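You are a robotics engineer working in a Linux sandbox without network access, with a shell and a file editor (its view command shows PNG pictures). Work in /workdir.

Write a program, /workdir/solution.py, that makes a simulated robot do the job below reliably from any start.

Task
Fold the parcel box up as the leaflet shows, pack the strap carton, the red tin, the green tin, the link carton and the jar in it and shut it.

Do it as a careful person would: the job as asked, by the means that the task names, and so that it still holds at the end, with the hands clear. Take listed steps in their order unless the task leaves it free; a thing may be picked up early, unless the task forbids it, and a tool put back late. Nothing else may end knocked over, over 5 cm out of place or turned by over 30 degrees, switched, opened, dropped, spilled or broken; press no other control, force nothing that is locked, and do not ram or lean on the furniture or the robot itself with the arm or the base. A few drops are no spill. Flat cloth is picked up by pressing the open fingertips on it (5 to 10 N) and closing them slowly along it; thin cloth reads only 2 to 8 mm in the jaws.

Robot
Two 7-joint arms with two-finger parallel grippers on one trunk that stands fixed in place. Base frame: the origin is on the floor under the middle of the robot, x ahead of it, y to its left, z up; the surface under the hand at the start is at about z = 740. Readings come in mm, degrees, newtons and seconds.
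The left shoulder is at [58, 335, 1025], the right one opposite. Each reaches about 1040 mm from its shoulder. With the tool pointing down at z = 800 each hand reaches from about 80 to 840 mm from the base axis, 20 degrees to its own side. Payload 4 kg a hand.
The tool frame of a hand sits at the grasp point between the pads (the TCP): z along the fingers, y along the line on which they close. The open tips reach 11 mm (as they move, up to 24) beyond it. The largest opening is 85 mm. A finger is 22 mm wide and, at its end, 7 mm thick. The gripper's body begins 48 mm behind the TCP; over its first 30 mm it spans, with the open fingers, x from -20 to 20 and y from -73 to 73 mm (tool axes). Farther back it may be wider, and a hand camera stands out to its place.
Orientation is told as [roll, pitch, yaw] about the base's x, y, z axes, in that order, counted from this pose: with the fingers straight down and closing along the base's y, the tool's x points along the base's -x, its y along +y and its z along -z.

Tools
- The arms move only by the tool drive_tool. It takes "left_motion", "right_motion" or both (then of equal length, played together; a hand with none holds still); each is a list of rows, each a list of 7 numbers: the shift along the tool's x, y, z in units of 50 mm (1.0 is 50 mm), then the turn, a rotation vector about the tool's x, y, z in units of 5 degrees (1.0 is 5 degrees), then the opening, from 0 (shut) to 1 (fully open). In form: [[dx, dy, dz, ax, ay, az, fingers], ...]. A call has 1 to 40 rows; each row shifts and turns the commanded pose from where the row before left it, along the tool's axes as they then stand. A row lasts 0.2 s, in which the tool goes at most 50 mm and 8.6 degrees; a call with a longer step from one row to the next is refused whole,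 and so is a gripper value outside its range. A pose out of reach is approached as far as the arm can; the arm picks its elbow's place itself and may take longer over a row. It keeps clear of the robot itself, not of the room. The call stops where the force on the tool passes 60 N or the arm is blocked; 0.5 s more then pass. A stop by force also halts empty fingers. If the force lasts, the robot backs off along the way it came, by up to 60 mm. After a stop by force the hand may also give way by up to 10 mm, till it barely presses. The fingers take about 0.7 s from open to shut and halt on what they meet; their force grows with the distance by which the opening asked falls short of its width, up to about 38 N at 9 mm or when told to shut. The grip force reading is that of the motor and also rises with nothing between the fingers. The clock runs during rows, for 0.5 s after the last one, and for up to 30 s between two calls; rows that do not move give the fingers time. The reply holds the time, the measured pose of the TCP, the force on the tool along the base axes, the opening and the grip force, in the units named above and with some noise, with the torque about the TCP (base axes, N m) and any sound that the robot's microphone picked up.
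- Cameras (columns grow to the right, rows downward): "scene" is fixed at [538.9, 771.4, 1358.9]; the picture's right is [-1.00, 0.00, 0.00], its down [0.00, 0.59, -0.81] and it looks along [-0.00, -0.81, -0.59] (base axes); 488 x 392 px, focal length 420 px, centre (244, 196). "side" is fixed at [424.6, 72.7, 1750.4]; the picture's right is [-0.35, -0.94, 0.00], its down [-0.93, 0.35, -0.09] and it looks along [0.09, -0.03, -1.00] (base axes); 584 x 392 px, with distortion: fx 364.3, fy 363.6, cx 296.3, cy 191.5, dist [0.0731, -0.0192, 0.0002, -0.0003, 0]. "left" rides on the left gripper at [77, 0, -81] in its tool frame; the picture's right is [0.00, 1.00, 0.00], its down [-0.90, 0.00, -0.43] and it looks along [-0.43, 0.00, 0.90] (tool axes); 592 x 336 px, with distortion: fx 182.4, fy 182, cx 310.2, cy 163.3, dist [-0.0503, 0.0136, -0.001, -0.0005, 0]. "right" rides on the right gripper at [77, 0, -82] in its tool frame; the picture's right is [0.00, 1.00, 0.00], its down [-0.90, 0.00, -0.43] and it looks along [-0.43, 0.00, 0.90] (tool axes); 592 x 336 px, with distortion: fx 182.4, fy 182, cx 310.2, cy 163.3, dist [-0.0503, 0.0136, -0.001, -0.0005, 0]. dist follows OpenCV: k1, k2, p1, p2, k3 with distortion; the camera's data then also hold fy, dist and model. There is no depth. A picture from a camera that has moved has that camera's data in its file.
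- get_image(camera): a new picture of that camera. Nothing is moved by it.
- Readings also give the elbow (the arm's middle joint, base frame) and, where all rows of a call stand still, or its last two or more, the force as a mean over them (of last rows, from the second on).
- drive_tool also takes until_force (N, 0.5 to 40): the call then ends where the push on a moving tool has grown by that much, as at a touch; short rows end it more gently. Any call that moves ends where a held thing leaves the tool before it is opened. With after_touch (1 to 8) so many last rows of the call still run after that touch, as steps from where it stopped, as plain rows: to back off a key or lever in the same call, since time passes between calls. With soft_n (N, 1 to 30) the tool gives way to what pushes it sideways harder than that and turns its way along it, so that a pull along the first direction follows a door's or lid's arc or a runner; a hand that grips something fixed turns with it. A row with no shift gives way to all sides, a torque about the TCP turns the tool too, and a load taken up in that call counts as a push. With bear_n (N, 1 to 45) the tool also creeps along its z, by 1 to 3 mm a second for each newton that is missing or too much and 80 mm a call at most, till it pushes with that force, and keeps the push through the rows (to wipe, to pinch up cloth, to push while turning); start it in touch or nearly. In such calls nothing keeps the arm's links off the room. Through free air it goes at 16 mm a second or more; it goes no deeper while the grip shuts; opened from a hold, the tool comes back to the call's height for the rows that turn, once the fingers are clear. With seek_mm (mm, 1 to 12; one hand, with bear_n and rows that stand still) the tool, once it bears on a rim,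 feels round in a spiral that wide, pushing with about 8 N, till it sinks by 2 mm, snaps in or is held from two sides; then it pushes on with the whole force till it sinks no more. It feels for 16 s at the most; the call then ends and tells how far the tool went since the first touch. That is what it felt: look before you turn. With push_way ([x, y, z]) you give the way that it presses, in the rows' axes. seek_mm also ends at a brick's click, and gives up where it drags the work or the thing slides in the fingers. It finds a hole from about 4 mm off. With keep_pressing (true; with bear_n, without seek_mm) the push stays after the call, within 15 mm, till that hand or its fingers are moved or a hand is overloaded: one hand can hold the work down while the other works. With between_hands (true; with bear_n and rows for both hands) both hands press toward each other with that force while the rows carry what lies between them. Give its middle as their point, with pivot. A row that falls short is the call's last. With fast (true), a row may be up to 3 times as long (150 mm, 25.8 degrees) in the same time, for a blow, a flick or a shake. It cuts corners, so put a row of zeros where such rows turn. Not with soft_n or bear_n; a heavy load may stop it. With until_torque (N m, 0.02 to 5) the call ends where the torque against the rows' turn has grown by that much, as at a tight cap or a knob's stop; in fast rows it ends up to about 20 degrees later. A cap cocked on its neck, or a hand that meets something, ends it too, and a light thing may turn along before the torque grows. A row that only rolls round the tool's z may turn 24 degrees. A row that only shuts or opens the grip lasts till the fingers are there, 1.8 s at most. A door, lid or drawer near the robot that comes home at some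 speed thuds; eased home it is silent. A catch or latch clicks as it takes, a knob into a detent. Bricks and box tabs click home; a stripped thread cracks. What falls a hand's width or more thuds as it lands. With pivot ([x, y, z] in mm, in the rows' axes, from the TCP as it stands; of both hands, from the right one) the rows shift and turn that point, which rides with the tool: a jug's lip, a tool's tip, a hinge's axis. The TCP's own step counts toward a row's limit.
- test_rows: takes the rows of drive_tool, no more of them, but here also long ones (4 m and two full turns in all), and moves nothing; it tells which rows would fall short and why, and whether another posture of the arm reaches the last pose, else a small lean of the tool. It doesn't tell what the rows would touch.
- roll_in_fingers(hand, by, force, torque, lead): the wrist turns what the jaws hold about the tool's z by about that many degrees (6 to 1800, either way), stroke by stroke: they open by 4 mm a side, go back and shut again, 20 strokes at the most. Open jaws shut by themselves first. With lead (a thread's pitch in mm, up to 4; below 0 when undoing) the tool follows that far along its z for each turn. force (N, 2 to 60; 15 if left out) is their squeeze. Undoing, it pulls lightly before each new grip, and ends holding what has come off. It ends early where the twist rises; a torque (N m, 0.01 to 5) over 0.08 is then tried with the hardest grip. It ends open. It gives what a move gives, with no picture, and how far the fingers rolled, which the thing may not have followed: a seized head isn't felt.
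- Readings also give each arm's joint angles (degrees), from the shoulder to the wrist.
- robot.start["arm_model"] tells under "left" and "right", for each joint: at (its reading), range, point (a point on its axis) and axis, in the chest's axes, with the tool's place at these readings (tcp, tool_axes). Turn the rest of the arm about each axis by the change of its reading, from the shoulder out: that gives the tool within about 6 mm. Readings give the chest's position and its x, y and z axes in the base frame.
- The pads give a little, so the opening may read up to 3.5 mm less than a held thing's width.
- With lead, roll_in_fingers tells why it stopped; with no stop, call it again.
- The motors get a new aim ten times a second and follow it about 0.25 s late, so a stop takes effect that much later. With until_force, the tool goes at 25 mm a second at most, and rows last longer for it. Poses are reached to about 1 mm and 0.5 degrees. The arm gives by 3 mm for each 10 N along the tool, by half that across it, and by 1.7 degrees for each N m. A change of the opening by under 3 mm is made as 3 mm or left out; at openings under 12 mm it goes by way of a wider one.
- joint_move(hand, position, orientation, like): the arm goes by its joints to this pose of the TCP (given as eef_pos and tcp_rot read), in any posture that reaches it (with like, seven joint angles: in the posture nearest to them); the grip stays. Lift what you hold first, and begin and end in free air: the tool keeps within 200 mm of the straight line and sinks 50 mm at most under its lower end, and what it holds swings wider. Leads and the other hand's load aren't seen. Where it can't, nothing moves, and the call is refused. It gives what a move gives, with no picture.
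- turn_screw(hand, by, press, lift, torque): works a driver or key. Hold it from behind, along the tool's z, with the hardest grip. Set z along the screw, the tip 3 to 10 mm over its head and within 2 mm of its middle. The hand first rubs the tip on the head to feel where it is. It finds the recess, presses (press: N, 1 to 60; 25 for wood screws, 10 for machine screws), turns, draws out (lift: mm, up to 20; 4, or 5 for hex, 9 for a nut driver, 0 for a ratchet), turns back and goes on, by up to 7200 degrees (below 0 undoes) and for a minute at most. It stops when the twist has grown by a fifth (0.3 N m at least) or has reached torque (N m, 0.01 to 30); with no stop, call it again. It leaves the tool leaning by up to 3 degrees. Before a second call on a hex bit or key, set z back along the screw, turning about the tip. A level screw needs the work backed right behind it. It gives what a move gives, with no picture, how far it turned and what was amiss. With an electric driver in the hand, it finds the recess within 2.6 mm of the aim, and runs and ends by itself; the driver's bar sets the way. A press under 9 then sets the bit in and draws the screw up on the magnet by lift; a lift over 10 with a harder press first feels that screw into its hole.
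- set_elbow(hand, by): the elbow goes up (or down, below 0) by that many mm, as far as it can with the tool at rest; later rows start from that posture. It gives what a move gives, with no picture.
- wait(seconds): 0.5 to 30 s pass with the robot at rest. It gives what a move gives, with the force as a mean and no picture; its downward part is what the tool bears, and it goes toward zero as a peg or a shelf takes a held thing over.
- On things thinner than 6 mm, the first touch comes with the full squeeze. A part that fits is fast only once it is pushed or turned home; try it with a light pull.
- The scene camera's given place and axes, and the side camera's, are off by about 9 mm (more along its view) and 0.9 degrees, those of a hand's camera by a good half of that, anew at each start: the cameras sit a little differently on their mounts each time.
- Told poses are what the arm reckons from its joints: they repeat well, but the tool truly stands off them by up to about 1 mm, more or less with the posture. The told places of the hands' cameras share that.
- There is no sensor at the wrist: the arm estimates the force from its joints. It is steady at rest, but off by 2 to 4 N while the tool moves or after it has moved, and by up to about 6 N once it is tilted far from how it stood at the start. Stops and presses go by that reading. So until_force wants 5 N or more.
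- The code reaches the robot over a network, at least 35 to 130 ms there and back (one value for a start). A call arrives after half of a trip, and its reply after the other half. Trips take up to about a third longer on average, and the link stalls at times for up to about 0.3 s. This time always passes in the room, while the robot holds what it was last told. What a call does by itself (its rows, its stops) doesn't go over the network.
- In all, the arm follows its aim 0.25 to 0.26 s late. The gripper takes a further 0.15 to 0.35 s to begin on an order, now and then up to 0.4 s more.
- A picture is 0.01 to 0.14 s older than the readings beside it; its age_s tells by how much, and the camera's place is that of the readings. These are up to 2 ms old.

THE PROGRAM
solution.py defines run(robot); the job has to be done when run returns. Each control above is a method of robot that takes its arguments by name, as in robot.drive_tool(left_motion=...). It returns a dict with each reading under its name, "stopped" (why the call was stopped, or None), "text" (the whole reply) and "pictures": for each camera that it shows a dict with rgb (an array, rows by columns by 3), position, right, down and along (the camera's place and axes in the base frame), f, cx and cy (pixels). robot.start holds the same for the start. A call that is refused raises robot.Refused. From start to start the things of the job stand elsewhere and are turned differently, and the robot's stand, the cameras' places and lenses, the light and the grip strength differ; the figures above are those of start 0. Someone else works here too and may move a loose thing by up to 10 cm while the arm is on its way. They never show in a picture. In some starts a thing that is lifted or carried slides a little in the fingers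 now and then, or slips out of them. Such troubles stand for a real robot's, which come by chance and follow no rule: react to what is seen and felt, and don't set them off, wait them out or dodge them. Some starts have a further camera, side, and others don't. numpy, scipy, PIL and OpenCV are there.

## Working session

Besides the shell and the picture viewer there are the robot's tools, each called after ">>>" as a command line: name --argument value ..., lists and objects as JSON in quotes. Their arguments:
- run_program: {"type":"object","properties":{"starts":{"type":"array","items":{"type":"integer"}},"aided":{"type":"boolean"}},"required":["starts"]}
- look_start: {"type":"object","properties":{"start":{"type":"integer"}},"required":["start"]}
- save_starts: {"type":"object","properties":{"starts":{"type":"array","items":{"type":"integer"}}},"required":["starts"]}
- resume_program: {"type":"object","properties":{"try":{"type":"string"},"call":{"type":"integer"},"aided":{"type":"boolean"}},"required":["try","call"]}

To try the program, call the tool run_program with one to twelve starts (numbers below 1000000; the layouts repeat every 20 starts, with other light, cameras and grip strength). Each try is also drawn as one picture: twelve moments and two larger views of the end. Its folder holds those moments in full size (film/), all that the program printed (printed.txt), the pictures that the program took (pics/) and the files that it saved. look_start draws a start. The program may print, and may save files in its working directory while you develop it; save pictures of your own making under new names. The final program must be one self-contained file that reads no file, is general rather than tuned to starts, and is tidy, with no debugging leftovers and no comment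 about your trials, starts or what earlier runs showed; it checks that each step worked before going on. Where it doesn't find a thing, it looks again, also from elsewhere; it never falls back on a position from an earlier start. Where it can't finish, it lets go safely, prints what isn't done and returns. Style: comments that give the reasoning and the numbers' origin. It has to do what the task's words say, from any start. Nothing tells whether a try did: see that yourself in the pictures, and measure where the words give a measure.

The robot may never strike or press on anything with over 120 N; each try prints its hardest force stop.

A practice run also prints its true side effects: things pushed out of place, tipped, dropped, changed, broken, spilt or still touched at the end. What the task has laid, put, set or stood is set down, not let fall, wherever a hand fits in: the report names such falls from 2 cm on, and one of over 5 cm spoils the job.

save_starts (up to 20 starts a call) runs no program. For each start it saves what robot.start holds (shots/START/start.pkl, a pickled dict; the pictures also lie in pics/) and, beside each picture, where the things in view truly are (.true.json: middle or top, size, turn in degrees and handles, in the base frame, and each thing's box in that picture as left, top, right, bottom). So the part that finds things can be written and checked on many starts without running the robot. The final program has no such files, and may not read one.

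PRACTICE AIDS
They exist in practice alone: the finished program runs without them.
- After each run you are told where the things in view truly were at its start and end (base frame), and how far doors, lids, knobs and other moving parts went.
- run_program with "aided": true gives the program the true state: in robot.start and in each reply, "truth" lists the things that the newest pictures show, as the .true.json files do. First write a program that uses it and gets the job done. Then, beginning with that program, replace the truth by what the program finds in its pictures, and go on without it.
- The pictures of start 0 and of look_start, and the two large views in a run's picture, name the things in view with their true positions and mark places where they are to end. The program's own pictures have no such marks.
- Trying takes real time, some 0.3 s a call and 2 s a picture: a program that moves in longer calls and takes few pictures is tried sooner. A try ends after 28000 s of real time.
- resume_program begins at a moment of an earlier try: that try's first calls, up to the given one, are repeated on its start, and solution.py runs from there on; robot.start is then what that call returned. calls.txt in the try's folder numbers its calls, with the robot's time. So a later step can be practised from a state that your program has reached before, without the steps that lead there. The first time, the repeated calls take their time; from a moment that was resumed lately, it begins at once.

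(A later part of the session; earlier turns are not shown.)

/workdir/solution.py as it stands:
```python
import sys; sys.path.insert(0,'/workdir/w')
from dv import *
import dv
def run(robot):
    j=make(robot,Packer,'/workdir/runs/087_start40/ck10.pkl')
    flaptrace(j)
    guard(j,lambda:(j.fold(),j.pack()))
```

```bash
cd /workdir/w; wc -l p/*.py; cat p/e_fold.py
```

```text
  147 p/a_model.py
  229 p/b_vision.py
  171 p/c_rig.py
  111 p/c_things.py
  215 p/d_job.py
  416 p/e_fold.py
  297 p/f_pack.py
 1586 total


# ---------------------------------------------------------------------------------------------
# Folding.
# ---------------------------------------------------------------------------------------------
# A crease that is held at an angle for 6 s comes to rest at 0.6 of it.
SETTLE, KEEP = 6.5, 0.6
GIVE = 9.0                               # arms and card give: a crease bends that much less than asked
HALF_X, HALF_Y = 11.0, 7.0               # the shut fingertips' half size along the tool's x and y
STIFFNESS = 3.0                          # N for each mm that the tool is asked into a thing


def lowest(pose):
    """How far the fingertips' lowest corner lies under their middle."""
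    return HALF_X * abs(pose.axes[2, 0]) + (HALF_Y + pose.gap / 2) * abs(pose.axes[2, 1])


def standing(pose):
    """The pose raised so that its lowest corner is where its middle was."""
    return pose.but(Z * lowest(pose))


class Folder(Eyes):
    """The steps of the leaflet."""

    def attempt(self, what, step, *arguments):
        """Runs a step until it reports that it worked. After a hitch the box is looked at afresh."""
        self.doubts, self.outlooks, lost = {}, across(20), False
        for number in range(TRIES):
            try:
                if lost:
                    self.locate()
                    lost = False
                if step(*arguments, number):
                    return
            except (Hitch, self.rig.robot.Refused) as hitch:
                print(f"{what}: {hitch}")
                lost = True
        raise Hitch(f"{what} did not work")

    def begin(self, frame, waiting):
        """Takes the working hand to where it waits, clear of the place that the other will hold."""
        self.withdraw(frame.other)
        self.travel(frame.hand, waiting)

    def hold(self, hand, pose, force, bias=(0, 0, 0), height=None):
        """Sets a hand on the card and presses. bias loads it against the push that is to come."""
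        pose = standing(pose)
        self.travel(hand, pose.but(Z * 5), height)
        self.rig.move(hand, pose.but(-Z * force / STIFFNESS), step=3, still=3)
        # A leaning hand is softer, so the rest of the way goes by the force that the first part gave.
        scale = force / max(self.rig.force(hand)[2], force / 2)
        self.rig.move(hand, pose.but(bias - Z * scale * force / STIFFNESS), step=3, still=2)
        if self.rig.force(hand)[2] < 0.4 * force:
            raise Hitch("the holding hand found nothing to press on")

    def reaching_lean(self, frame, x, y):
        """The least lean toward its own side with which a hand reaches a spot on the table."""
        return next((tilt for tilt in range(0, 22, 2)
                     if self.rig.span(frame.hand, frame.pose(x, y, 0, 0, (tilt, 0))) < FARTHEST), 22)

    def pusher(self, frame, crease, outward, lean=0.0, flank=False):
        """Poses of the shut fingers by where their face is: how far out from a crease, and how high.

        The face is a finger's back, which takes least room but has a ledge 6 mm from the tip, or
        else the flat flank. The fingers lean in a little, so that this face meets the table.
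        """
        camera = outward if flank else 0 if outward % 180 else frame.ahead

        def at(out, z):
            x, y, _ = np.array([*crease, 0]) + level(outward) * (out + (HALF_X if flank else HALF_Y))
            return standing(frame.pose(x, y, z, camera, (1, outward + 180), (lean, 0)))
        return at

    def lift_edge(self, hand, at, depth, way, push, number):
        """Lifts a flat panel's edge along a way, given as (out, z, share of the push), and lets it down again.

        No finger gets under 3 mm card, but friction lifts an edge that is pushed inward, with push N.
        Tells whether the edge was still felt at the top.
        """
        outward, start = at(1, 0).tip - at(0, 0).tip, depth + 5 + 3 * (number % 3)
        self.travel(hand, at(start + 2, 6))
        self.rig.move(hand, at(start, -5), step=3, still=1)
        self.rig.move(hand, at(depth - 12, -5), step=4, still=2)
        preload = 12 * float(np.clip((push + 2 * number) / max(self.rig.force(hand) @ outward, 1), 1, push / 11))
        self.rig.move(hand, at(depth - preload, -4), step=4, still=1)
        self.rig.move(hand, *[at(out - preload * share, z) for out, z, share in way], step=4.5, still=1)
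        felt = self.rig.lag(hand) @ outward > 2.5
        self.rig.wait(4)
        top = way[-1][1]
        self.rig.move(hand, at(depth - 6, top + 4), at(depth + 14, top - 4), step=10)
        return felt

    def bend_panel(self, hand, at, depth, angle):
        """Gets under a panel that stands off the table, bends it to an angle and lets it set."""
        arm, scale = 0.72 * depth, depth / WALL
        self.rig.move(hand, at(depth + 8, 5), step=12)
        self.rig.move(hand, at(depth - 2, 6), at(30.5 * scale, 17 * scale), at(15.5 * scale, 25 * scale),
                      *[at(arm * cosd(a) - 1.5 * sind(a), 1.5 + arm * sind(a) + 1.5 * cosd(a))
                        for a in np.linspace(90, angle, 6)], step=4.5)
        self.rig.wait(SETTLE)
        self.rig.move(hand, at(0, depth), at(20, depth + 15), step=10)

    def crease(self, hand, name, at, depth, angle, number):
        """Folds a side, a wing or the flap while the other hand holds."""
        self.doubts[name] = (0, 120)
        if self.box.angles.get(name, 0) < 15:
            # Lifted to about 50 degrees, it springs back to about 25. The flap has the longest crease.
            self.lift_edge(hand, at, depth, [(depth * cosd(a), 0.3 + (depth - 7) * sind(a) + min(a / 3, 2), 1 - a / 120)
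                                             for a in range(4, 49, 4)], 24 if name == "flap" else 19, number)
        else:
            self.travel(hand, at(depth + 8, depth))
        self.bend_panel(hand, at, depth, angle)
        self.box.angles[name] = KEEP * (angle - GIVE)

    def freest(self, frame, spots):
        """The first of some spots for the fingers that has room around it, else the one with most."""
        room = self.room.clearance([frame.point(*spot) for spot in spots])
        return spots[int(np.argmax(np.minimum(room, 30)))]

    def hold_across(self, frame, x, y, bias=0.0):
        """The other hand presses with two fingertips, so that the card can't turn, leaning out of the way."""
        self.hold(frame.other, frame.pose(x, y, CARD, 0, (25, 180), gap=51), 34, bias * level(frame.way(0)))

    def fold_side(self, side, number):
        """Beyond about 140 degrees the ears meet the flat walls and bend back, so the side stops there."""
        if number:                                   # something may have been put in the fingers' way
            self.map_room()
        frame, name = Frame(self.box, side), ("side", side)
        _, y = self.freest(frame, [(165, y) for y in (0, -15, 15, -30, 30, -45, 45)])
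        self.begin(frame, frame.pose(175, y, 130, frame.ahead))
        self.hold_across(frame, -45, y)
        self.crease(frame.hand, name, self.pusher(frame, (SIDE_X, y), 0), WALL, 160, number)
        self.doubts.update({(ear, side): (-45, 6) for ear in ("front ear", "back ear")})
        self.locate()
        return self.box.angles[name] > 75

    def fold_ears(self, side, number):
        """The ears stand upright on the side; the fingers sweep each of them round, inward.

        They push low down and flat on: higher up they would tip the side in and jam the ear on the card.
        """
        frame = Frame(self.box, side)
        names = {-1: ("front ear", side), 1: ("back ear", side)}
        self.doubts = {**{name: (-45, 120) for name in names.values()}, ("side", side): (60, 105)}
        self.begin(frame, frame.pose(175, 0, 130, frame.ahead))
        self.hold_across(frame, -45, 0)
        for end, name in names.items():
            now = self.box.angles.get(name, 0)
            if now > 70:
                continue

            def at(a, z=8.0):
                along, behind = np.array([-sind(a), end * cosd(a)]), np.array([cosd(a), end * sind(a)])
                x, y = [SIDE_X, end * EAR_Y] + 36 * along + (HALF_X + CARD / 2) * behind
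                return frame.pose(x, y, z, end * max(a, 0) + 180 * (end * sind(frame.ahead) < 0))
            first = min(now, -15) - 25               # the side's fold leaves the ears bent outward
            self.travel(frame.hand, at(first, 60), 70)
            self.descend(frame.hand, at(first))
            self.rig.move(frame.hand, *[at(a) for a in np.linspace(first, 145, 20)], step=9)
            self.rig.wait(SETTLE)
            self.rig.move(frame.hand, *[at(a) for a in range(130, 69, -15)], at(70, 70), step=12)
            self.box.angles[name] = 87
        # The ears' sweep leaves the side leaning out; it stays where it is pushed, within a few degrees.
        square = self.pusher(frame, (SIDE_X, 0), 0)
        self.travel(frame.hand, square(25, 28), 70)
        self.rig.move(frame.hand, square(-0.5, 28), step=4, still=4)
        self.rig.move(frame.hand, square(25, 28), step=12)
        self.locate()
        return min(self.box.angles[name] for name in names.values()) > 65

    def plan_slide(self, ideal, spots, supported):
        """The best place near the ideal x to which the box slides without touching anything.

        spots need room for the fingers there, and the supported points must be on the table.
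        """
        box, room = self.box, self.room
        rim = box.carry(RIM_PANEL, RIM_PLACE)
        rim = box.local(rim[rim[:, 2] < self.table + 30][::3])
        askew = wrap(2 * (box.yaw + 90)) / 2
        options = []
        for turn in np.linspace(0, -askew, 1 + int(abs(askew) / 4)):
            for dx in range(-200, 201, 10):
                for dy in range(-140, 141, 20):
                    goal = box.but(shift=(dx, dy), turn=turn)
                    cost = (abs(goal.origin[0] - ideal) + 0.5 * abs(goal.origin[1]) + 3 * abs(askew + turn)
                            + 0.15 * np.hypot(dx, dy) + 20 * bool(dx or dy or turn)
                            + 20 * max(0, 15 - room.inside(goal.world([*supported, *spots])).min())
                            + 10 * max(0, 30 - room.clearance(goal.world(spots)).min())
                            + 2 * max(0, 35 - room.clearance(goal.world(rim)).min()))
                    options.append((cost, dx, dy, turn))
        # What already lies close to the card may stay so, but mustn't come closer.
        least = np.minimum(room.clearance(box.world(rim)) - 2, 8)
        for _, dx, dy, turn in sorted(options):
            way = [box.but(shift=(dx * t, dy * t), turn=turn * t).world(rim) for t in np.linspace(1, 0, 12, False)]
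            if all(np.all(room.clearance(points) >= least) for points in way):
                return box.but(shift=(dx, dy), turn=turn)
        return box

    def slide(self, ideal, spots, supported):
        """Takes the box by a side wall and slides it to where the next steps are in reach."""
        self.map_room()
        goal = self.plan_slide(ideal, np.array(spots, float), np.array(supported, float))
        start, turn = self.box, goal.yaw - self.box.yaw
        if np.linalg.norm(goal.origin - start.origin) < 5 and abs(turn) < 2:
            return True

        def frame(hand, t):
            return Frame.of(start.but(shift=(goal.origin - start.origin) * t, turn=turn * t), hand)

        def merit(hand, y):
            """The outer finger needs room all the way; the hand on the box's side reaches best."""
            room = self.room.clearance([frame(hand, t).point(SIDE_X + 20, y) for t in np.linspace(0, 1, 12)])
            return min(room.min(), 26) + 0.02 * (SIGN[hand] * (start.origin[1] + goal.origin[1]) / 2 - abs(y - 10))
        hand, y = max(((hand, y) for hand in HANDS for y in (10, -20, 35)), key=lambda choice: merit(*choice))

        def grip(t, z=22.0, gap=0.0):
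            return frame(hand, t).pose(SIDE_X, y, z, frame(hand, t).ahead, gap=gap)
        self.withdraw(OTHER[hand])
        self.travel(hand, grip(0, 60, 36))
        self.descend(hand, grip(0, gap=36))
        self.rig.move(hand, grip(0), still=4)
        self.rig.move(hand, *[grip(t) for t in np.linspace(0.2, 1, 5)], step=10, still=1)
        self.rig.move(hand, grip(1, gap=30), still=4)
        self.box = goal
        self.locate()
        return np.linalg.norm(self.box.origin - goal.origin) < 20

    def facing(self):
        """Whether the front wall is toward the robot."""
        return sind(self.box.yaw) < 0

    def place_for_front(self, number):
        return self.slide(440 if self.facing() else 490, [(0, -182, 0)],
                          [(x, y, 0) for x in (-80, 80) for y in (-145, 110)]) or number

    def place_for_lid(self, number):
        return self.slide(410 if self.facing() else 560, [(-153, 189, 0), (153, 189, 0), (-40, 292, 0), (40, 292, 0)],
                          [(x, y, 0) for x in (-100, 100) for y in (-60, 260)]) or number

    def roll_front(self, frame):
        """Rolls the front wall, its top and the inner wall over the ears, and stays on the inner wall."""
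        hand, lean = frame.hand, self.reaching_lean(frame, 0, -180)
        at = self.pusher(frame, (0, -BASE_Y), 270, lean, flank=True)
        self.begin(frame, at(105, 130))
        self.hold(frame.other, frame.pose(-15, 52, CARD, -30, (30, 150)), 30, -10 * level(frame.way(90)))
        if self.box.angles.get("front", 0) < 25:
            # A first lift curls the card, so that its edge then meets the fingers 15 mm from their tip.
            curl = [(90, 12, 1), (86, 26, 1), (79, 34, 0.8), (71, 41, 0.7)]
            if not any(self.lift_edge(hand, at, -FRONT_EDGE - BASE_Y, curl, 19, number) for number in range(3)):
                raise Hitch("the card's edge did not come up")
            self.rig.move(hand, at(98, 1), step=12)
            # The edge then rides on the fingers' face, up and over. Pushed lower down, the front
            # wall would go past upright and lever the sides apart.
            way = [at(88 * cosd(a) - 12, 88 * sind(a) - 4.5 - a / 12) for a in np.linspace(4, 75, 13)]
            way += [at(-8, 78), at(-26, 76), at(-40, 64)]
        else:
            # Once it has been rolled and let go, it stays curled, with its edge some 65 mm up.
            self.travel(hand, at(75, 50))
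            way = [at(35, 58), at(10, 64), at(-12, 64), at(-30, 58)]
        self.rig.move(hand, *way, standing(frame.pose(0, -33, 47, 270, (max(12, lean), 0))), step=5)
        here = self.rig.aim[frame.other]
        self.rig.move(frame.other, here.but(8 * level(frame.way(90)) - 14 * here.axes[:, 2]), step=20)
        self.rig.move(frame.other, here.but(-60 * level(frame.way(0)) + 120 * Z))

    def lock_front(self, frame):
        """One hand squeezes both walls together, which sets the tabs over their slots; the other presses."""
        def pinch(y, z, gap):
            return frame.pose(-62, y, z, 180, (12, 180), gap=gap)

        def finger(x, y, z):
            return frame.pose(x, y, z, 270, (12, 0))
        # The inner finger first comes down close to the fold, which squares the narrow top and pushes
        # the ears down. Else the inner wall would bend over them and leave the tabs too high.
        self.travel(frame.other, pinch(-65.5, 62, 23))
        self.rig.move(frame.other, pinch(-65.5, 36, 23), step=3, still=2)
        self.rig.move(frame.hand, finger(0, -28, 36), finger(0, -26, 19), step=4)
        # The squeeze needs the lever of the wall's edge, and follows that edge down its arc.
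        self.rig.move(frame.other, pinch(-62, 50, 30), pinch(-53, 50, 54), pinch(-53, 20, 54), step=8)
        self.rig.move(frame.other, pinch(-56, 14, 43), pinch(-59, 9, 32), pinch(-61, 8, 25), step=2, still=1)
        # The tabs may dig into the base on their way. With the base held down, the rising grip draws them clear.
        self.rig.move(frame.hand, finger(0, -22, 12), finger(0, -22, -9), step=6)
        self.rig.move(frame.other, pinch(-64, 9, 14), pinch(-65, 9, 0), step=2, still=4)
        for z in (14, 19, 24, 29):
            if self.rig.gap(frame.other) > 12.5:
                self.rig.move(frame.other, pinch(-65, z, 0), step=2, still=5)
        self.rig.move(frame.other, pinch(-65, 9, 0), step=3)
        self.rig.move(frame.hand, finger(0, -24, 80), finger(35, -64, 80), step=15)
        self.hold(frame.hand, finger(35, -64, 47), 35, height=80)
        self.rig.move(frame.other, pinch(-65, 2, 0), step=3)
        self.rig.move(frame.other, pinch(-65, 9, 40), still=5)
        self.rig.move(frame.other, pinch(-65, 110, 40))

    def fold_front(self, number):
        if number and self.box.angles.get("front", 0) < 25:
            self.place_for_front(number)
        frame = Frame.of(self.box, self.nearer_hand(-120))
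        self.doubts = {"front": (0, 90)}
        pressed = self.box.angles.get("front", 0) > 80
        if pressed:                                  # it stands, but a tab has not been heard to take
            self.withdraw(frame.other)
            for x in (58, -58):
                self.hold(frame.hand, frame.pose(x, -64, 46, 0), 38, height=70)
                self.lift(frame.hand)
        else:
            self.rig.clicks = 0
            self.roll_front(frame)
            self.lock_front(frame)
            self.box.angles["front"] = 90 if self.rig.clicks else 50
        self.locate()
        return self.box.angles["front"] > 80 and (self.rig.clicks >= 2 or pressed)

    def fold_wing(self, side, number):
        if number:
            self.place_for_lid(number)
        frame, name = Frame(self.box, side), ("wing", side)
        self.outlooks = across(150)
        _, y = self.freest(frame, [(153, y) for y in (189, 178, 200, 168, 210)])
        self.begin(frame, frame.pose(165, y, 130, frame.ahead))
        self.hold_across(frame, -30, y, 5)
        self.crease(frame.hand, name, self.pusher(frame, (WING_X, y), 0), TUCK, 162 + 3 * number, number)
        self.locate()
        return self.box.angles[name] > 84

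    def lid_frame(self):
        """The frame of the hand that is nearer to the flap, and where along the flap it works."""
        frame = Frame.of(self.box, self.nearer_hand(FLAP_Y))
        x = next((x for x in (0, 20, 40) if not self.reaching_lean(frame, x, 292)), 55)
        return frame, x, self.reaching_lean(frame, x, 292)

    def fold_flap(self, number):
        """The flap is left short of square: its spring against the front wall keeps the lid shut."""
        if number:
            self.place_for_lid(number)
        frame, x, lean = self.lid_frame()
        at = self.pusher(frame, (x, FLAP_Y), 90, lean)
        self.outlooks = across(FLAP_Y + 60 * sind(self.box.yaw))     # the camera then stands over the crease
        self.begin(frame, at(TUCK + 7, 130))
        self.hold(frame.other, frame.pose(x - 10, 145, CARD, 20, (30, 200)), 42, 8 * level(frame.way(90)))
        self.crease(frame.hand, "flap", at, TUCK, 114 + 2 * number, number)
        self.locate()
        return self.box.angles["flap"] > 58

    def hold_front(self, frame):
        """The other hand grips the front wall, so that the box can neither turn nor tip."""
        grip = frame.pose(-55, -65.5, 18, 180, (12, 180))
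        self.travel(frame.other, grip.but(Z * 44, gap=36))
        self.descend(frame.other, grip.but(gap=36))
        self.rig.move(frame.other, grip, still=5)
        self.rig.move(frame.other, grip.but(-3 * Z))

    def hold_corner(self, frame):
        """The other hand presses on a front corner, where the lid and its wings pass it."""
        self.hold(frame.other, frame.pose(-110, -61, 40.5, 180, (20, 180)), 22)

    @staticmethod
    def on_lid(back, lid, out=LID):
        """y and z of the point on the lid's outer face that lies out mm from its crease."""
        both = back + lid
        return (BASE_Y + WALL * cosd(back) + out * cosd(both) + CARD / 2 * sind(both),
                CARD / 2 + WALL * sind(back) + out * sind(both) - CARD / 2 * cosd(both))

    def swing_lid(self, frame, x, lean, lid):
        """Pushes the back wall upright and the lid on to an angle, lets both set and eases off."""
        def at(y, z):
            # The camera's side of the fingers is straight for 70 mm, so the lid's edge slides along it.
            return frame.pose(x, y + HALF_X, z, 90, (1.5, 270), (lean, 0))
        now = self.box.angles["back"], self.box.angles["lid"]
        y, z = self.on_lid(*now)
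        self.travel(frame.hand, at(min(y + 28, 252), max(z - 40, 8)))
        # The fingers rise faster than the lid's edge: friction then pulls the lid straight, not crooked.
        way = [at(y, z - below) for back, below in zip(np.linspace(now[0], 90, 7), np.linspace(36, 10, 7))
               for y, z in [self.on_lid(back, now[1] + 6)] if z - below > 8]
        over = [at(*self.on_lid(90, a, 116)) for a in (25, 45, lid) if now[1] + 10 < a <= lid]
        self.rig.move(frame.hand, *way, *over, step=8)
        self.rig.wait(SETTLE)
        self.box.angles.update(back=KEEP * 90, lid=KEEP * lid)
        away = [at(*self.on_lid(back, KEEP * lid, 116)) for back in (85, 70, 55, 42)]
        self.rig.move(frame.hand, *over[-2::-1], *away, away[-1].but(z=self.table + self.ceiling), step=10)

    def raise_back(self, number):
        """Lifts the lid by its flap, which creases the back wall, then pushes that wall upright."""
        self.doubts = {"back": (0, 90), "lid": (-9, 60)}
        frame, x, lean = self.lid_frame()
        self.begin(frame, frame.pose(x, FLAP_Y, self.ceiling, 0, (lean, 0)))
        self.hold_front(frame)
        self.ceiling = 215.0
        if self.box.angles.get("back", 0) < 12:
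            def pinch(a, gap, out=0.0, up=0.0):
                y, z = self.on_lid(a, 0)
                return frame.pose(x, y + out, z + 14 + up, 0, (a / 3, 270), (lean, 0), gap=gap)
            self.travel(frame.hand, pinch(0, 46, 4, 40))
            self.descend(frame.hand, pinch(0, 46, 4))
            self.rig.move(frame.hand, pinch(0, 0), still=4)
            self.rig.move(frame.hand, *[pinch(a, 0) for a in range(5, 46, 5)], step=10)
            self.rig.wait(SETTLE)
            self.rig.move(frame.hand, *[pinch(a, 0) for a in (38, 31, 24)], step=10)
            self.rig.move(frame.hand, pinch(24, 46), still=4)
            self.rig.move(frame.hand, pinch(24, 46, 4, 60), step=15)
            self.box.angles.update(back=18, lid=0)
        self.swing_lid(frame, x, lean, 0)
        self.locate()
        return self.box.angles["back"] > 35

    def fold(self):
        for side in SIDES:
            self.attempt("folding a side", self.fold_side, side)
        for side in SIDES[::-1]:
            self.attempt("folding two ears", self.fold_ears, side)
        self.attempt("sliding the box", self.place_for_front)
        self.attempt("folding the front", self.fold_front)
        self.attempt("sliding the box", self.place_for_lid)
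        for side in SIDES:
            self.attempt("folding a wing", self.fold_wing, side)
        self.attempt("folding the flap", self.fold_flap)
        self.attempt("raising the back wall", self.raise_back)
```

```bash
cd /workdir/w; cat build.py; cat mk; cat lq; cat ed.py; cat dv.py
```

```text
import glob,sys
src=''.join(open(f).read() for f in sorted(glob.glob('/workdir/w/p/*.py')))
open('/workdir/w/sol.py','w').write(src)
if len(sys.argv)>1: open('/workdir/solution.py','w').write(src)
#!/bin/bash
# mk [run ckN [extra python line]] : writes the dev stub
ck=None; pre="j.survey(),"
if [ -n "$1" ]; then ck="'$(ls -d /workdir/runs/$1*)/ck$2.pkl'"; pre=""; grep "^STEP $2 " $(ls -d /workdir/runs/$1*)/log.txt; fi
python3 /workdir/w/build.py
cat > /workdir/solution.py <<F
import sys; sys.path.insert(0,'/workdir/w')
from dv import *
import dv
def run(robot):
    j=make(robot,Packer,$ck)
    $3
    guard(j,lambda:(${pre}j.fold(),j.pack()))
F
#!/bin/bash
# short logs of run N: only trouble, with the step it belongs to
for d in $(ls -d /workdir/runs/$1*); do echo "== $d"; python3 - $d <<'F'
import sys,re
step=None;last=''
for l in open(sys.argv[1]+'/log.txt').read().split('\n'):
    if l.startswith('STEP'): step=l; continue
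    if 'held thing left the tool' in l and step and 'packing' not in step: continue
    if 'hardest press' in l and 'leant' not in l and 'stopped' not in l: continue
    if 'as far as the arm can: row 1' in l and 'stopped' not in l or 'changed by as much as was asked' in l or 'heard: click' in l: continue
    bad=any(k in l for k in('HITCH','RETRY','FAILED','TXT','END'))
    m=re.search(r'share ([\d.]+) box .* err \[\s*(\S+)\s+(\S+)\s*\] (\S+)',l)
    if m and 'packing' not in (step or '') and (float(m[1])<0.85 or max(abs(float(m[2])),abs(float(m[3])))>3 or abs(float(m[4]))>1.5): bad=True
    m=re.search(r'inbox \S+ (\w+) off \[\s*(\S+)\s+(\S+)\s*\]',l)
    if m and (m[1]!='True' or max(abs(float(m[2])),abs(float(m[3])))>4): bad=True
    if bad:
        if step and 'END' not in l: print(step); step=None
        if 'RETRY' in l and last: print(last[:150])
        print(re.sub(r'File "/workdir/w/sol.py", ','',l)[:260]); last=''
    elif l.strip(): last=l
F
done
def path(f): return '/workdir/w/p/'+f+('' if f.endswith('.py') else '.py')
def sub(f,a,b,n=None):
    s=open(path(f)).read(); assert a in s,(f,a); open(path(f),'w').write(s.replace(a,b))
def block(f,a,z,new):
    s=open(path(f)).read(); i=s.index(a); j=s.index(z,i+1) if z else len(s); open(path(f),'w').write(s[:i]+new+s[j:])
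"dev wrapper: records pictures and truth, checkpoints, logs"
import sys,pickle,os,traceback,numpy as np
sys.path.insert(0,'/workdir/w')
import sol, dev
from sol import *
np.set_printoptions(precision=1,suppress=True,linewidth=200)
class Spy:
    def __init__(s,robot): s.r=robot; s.start=robot.start; s.Refused=robot.Refused; s.n=0; s.pics=[]; s.J=[]; s.T={}; s.note(robot.start); s.job=None
    def note(s,r):
        s.fresh={t['name']:t for t in r.get('truth',[])}; s.T.update(s.fresh)
    def __getattr__(s,k):
        f=getattr(s.r,k)
        def g(**kw):
            s.n+=1; r=f(**kw)
            if k=='get_image':
                s.note(r); j=s.job
                s.pics.append(dict(r['pictures'][kw['camera']],cam=kw['camera'],truth=r.get('truth'),n=s.n,mount=j and j.mounts.get(kw['camera'],np.zeros(6)).copy(),box=j and j.box and j.box.but(),aim=j and dict(j.rig.aim)))
            else:
                s.J.append((s.n,k,{h:(r[h+'_joint angles'],r[h+'_elbow'],r[h+'_eef_pos'],r[h+'_tcp_rot']) for h in HANDS}))
                x=[l for l in r['text'].split('\n') if not l.startswith(('time_s','left_','right_','chest','left joints','right joints','stops so far','hardest press'))]
                if x: log('   TXT',s.n,' / '.join(x)[:230])
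            return r
        return g
    def dump(s): pickle.dump(s.pics,open('pics.pkl','wb')); pickle.dump(s.J,open('J.pkl','wb'))
LOG=[]; HIDE=['back ear']
def log(*a): LOG.append(' '.join(str(x) for x in a)); open('log.txt','w').write('\n'.join(LOG)+'\n')
def short(n): return (n if isinstance(n,str) else ''.join(w[0] for w in n[0].split()).upper()+'-+'[n[1]>0])
def tname(n):
    if isinstance(n,str): return 'parcel box '+{'front':'front wall','top':'wall top','inner':'inner wall','back':'back wall','lid':'lid','flap':'lid flap'}[n]
    return 'parcel box '+('right ' if n[1]>0 else 'left ')+{'wing':'lid wing'}.get(n[0],n[0])
def state(j,spy,only=None):
    b=j.box; t=spy.fresh.get('parcel box'); s=f'box {b.origin[:2]} {b.yaw:.1f}'
    if t: s+=f" err {b.local(t['centre'])[:2]} {wrap(t['yaw']-b.yaw):.1f}"
    for n,a in b.angles.items():
        tr=spy.fresh.get(tname(n))
        if (only and n in only) or (tr and abs(tr['now']-a)>4): s+=f" {short(n)}={a:.0f}({tr['now']:.0f})" if tr else f" {short(n)}={a:.0f}"
    return s
def make(robot,cls,ck=None):
    spy=Spy(robot); j=cls(Rig(spy)); spy.job=j; j.spy=spy; j.skip=0
    if ck:
        d=pickle.load(open(ck,'rb')); j.__dict__.update(d['job']); j.rig.aim=d['aim']; spy.n=d['n']; j.skip=d['k']
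    j.k=0
    read,attempt=j.read,j.attempt
    def read2(views,*a,**k):
        doubts=j.doubts; b,s=read(views,*a,**k); old=j.box; j.box=b; log(f'  pic{len(spy.pics)-1} n{spy.n} share {s:.2f}',state(j,spy,doubts)); j.box=old; return b,s
    def attempt2(what,step,*a):
        j.k+=1
        if j.k<=j.skip: return
        pickle.dump(dict(job={k:v for k,v in j.__dict__.items() if k not in('rig','spy','skip','k') and not callable(v) and k!='views'},aim=j.rig.aim,n=spy.n,k=j.k-1),open(f'ck{j.k}.pkl','wb'))
        log(f'STEP {j.k} call {spy.n} t={j.rig.last["time_s"]:.0f}',what,[x for x in a if isinstance(x,int)])
        def step2(*b):
            if b[-1]: log(' RETRY',b[-1])
            try: return step(*b)
            except Hitch as e: log(' HITCH',e,[l.strip() for l in traceback.format_exc().split('\n') if 'sol.py' in l][-4:-1]); raise
        return attempt(what,step2,*a)
    j.read,j.attempt=read2,attempt2
    if hasattr(j,'packed'): j.packed={[t for t in THINGS if t.name==k.name][0]:v for k,v in j.packed.items()}
    def tr(th,foot,yaw):
        t=spy.T.get(th.name); return f"{foot[:2]} {yaw:.0f}"+(f" err {(foot-t['centre'])[:2]} {0 if th.round else wrap(2*(yaw-t['yaw']))/2:.0f} tilt {t['tilt']} z {t['foot_top_z'][0]-740:.0f}" if t else '')
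    if hasattr(j,'find'):
        find,plan,inb=j.find,j.plan,j.in_box
        def find2(th,n): r=find(th,n); log('  find',tr(th,*r)); return r
        def plan2(th,f,y): r=plan(th,f,y); log('  plan',f[:2],r); return r
        def inb2(th,v):
            r=inb(th,v); t=spy.fresh.get(th.name); log(f'  inbox pic{len(spy.pics)-1}',bool(r),t and f"off {j.box.local(t['centre'])[:2]-th.place} {round(wrap(2*(t['yaw']-j.box.yaw-th.turn))/2)*(not th.round)} tilt {t['tilt']}"); return r
        j.find,j.plan,j.in_box=find2,plan2,inb2
        me=Thing.measure
        def me2(th,v,f,y): r=me(th,v,f,y); log(f'  measure pic{len(spy.pics)-1}',tr(th,*r)); return r
        if not hasattr(Thing,'spied'): Thing.measure=me2; Thing.spied=1
    return j
def guard(j,f):
    try: f()
    except Hitch as e: log('FAILED',e); print('FAILED',e)
    finally: j.spy.dump()
    try:
        for h in HANDS: j.withdraw(h)
    except Hitch as e: log('HITCH at end',e)
    log('END',j.rig.last['time_s'])
def peek(j,tag,frame=None,cams=('scene',),hands=HANDS):
    "true angles, box place and forces now"
    T={}
    for c in cams:
        r=j.spy.get_image(camera=c); T.update({t['name']:t for t in r.get('truth',[])})
    b=frame.box if frame else j.box; t=T.get('parcel box'); s=f'  {tag} n{j.spy.n}'
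    for h in hands:
        p=j.rig.pose(h).tip; F=j.rig.force(h)@turned(Z,b.yaw); L=b.local(p)
        if frame: L=L*[frame.side,1,1]; F=F*[frame.side,1,1]
        if L[2]<140: s+=f' {h[0]}{L} F{F}'+(f' g{j.rig.gap(h):.1f}' if j.rig.gap(h)>2 else '')
    if t: s+=f" | {b.local(t['centre'])} {wrap(t['yaw']-b.yaw):.1f} t{t['tilt']}"
    for n in PATTERN:
        if n!='base' and n[0]!='tab':
            tr=T.get(tname(n))
            if tr and abs(tr['now'])>1 and n[0] not in HIDE: s+=f" {short(n)}={tr['now']:.0f}"
    log(s)
def trace(j,frame,want=lambda p:p[2]<70,split=3,cams=('scene',),limit=None):
    mv=j.rig.move; n0=j.spy.n
    def move(h,*w,**k):
        if not want(frame.local(w[-1].tip)): return mv(h,*w,**k)
        parts=[[p] for p in w] if len(w)<=split else [w]
        for p in parts:
            mv(h,*p,**k); peek(j,frame.local(p[-1].tip),frame,cams)
        if limit and j.spy.n>n0+limit: raise SystemExit
    j.rig.move=move
def upto(j,f):
    def stop(*a): raise SystemExit
    j.locate=stop
    try: f()
    except SystemExit: pass
    except Hitch as e: log('HITCH',e)
def tucktrace(j,cams=('scene',)):
    tf=j.tuck_flap
    def t2(frame):
        mv=j.rig.move; dv_hide=HIDE[:]; HIDE[:]=['back ear','front ear','side','wing']
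        trace(j,frame,want=lambda p:abs(p[0])<20 and p[2]<140,split=10,cams=cams)
        try: tf(frame)
        finally: j.rig.move=mv
    j.tuck_flap=t2
def forces(j,lo,hi):
    spy=j.spy; r=spy.r
    class W:
        def __getattr__(s,k):
            f=getattr(r,k)
            if not callable(f) or k=='Refused': return f
            def g(**kw):
                x=f(**kw)
                if lo<=spy.n<=hi and k!='get_image': log('   F',spy.n,[q for q in kw],*[(h[0],np.round(x[h+'_ft_force']),x.get(h+'_mean force'),round(x[h+'_eef_pos'][2],1),x[h+'_finger_gap'],x[h+'_finger_force']) for h in HANDS],x['stopped'])
                return x
            return g
    spy.r=W()
def offset_tuck(j,dy):
    tf=j.tuck_flap; done=[]
    def t2(frame):
        if not done: j.box=j.box.but(shift=-dy*level(j.box.yaw+90)); frame=Frame(j.box,frame.side); done.append(1)
        tf(frame)
    j.tuck_flap=t2
def flaptrace(j):
    cr=j.crease; HIDE[:]=['back ear','front ear','side','wing','f','t','i']
    def c2(hand,name,*a):
        frame=Frame.of(j.box,hand); mv=j.rig.move
        trace(j,frame,want=lambda p:p[2]<45,split=13)
        try: cr(hand,name,*a)
        finally: j.rig.move=mv; j.spy.dump(); raise SystemExit
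    j.crease=c2
```

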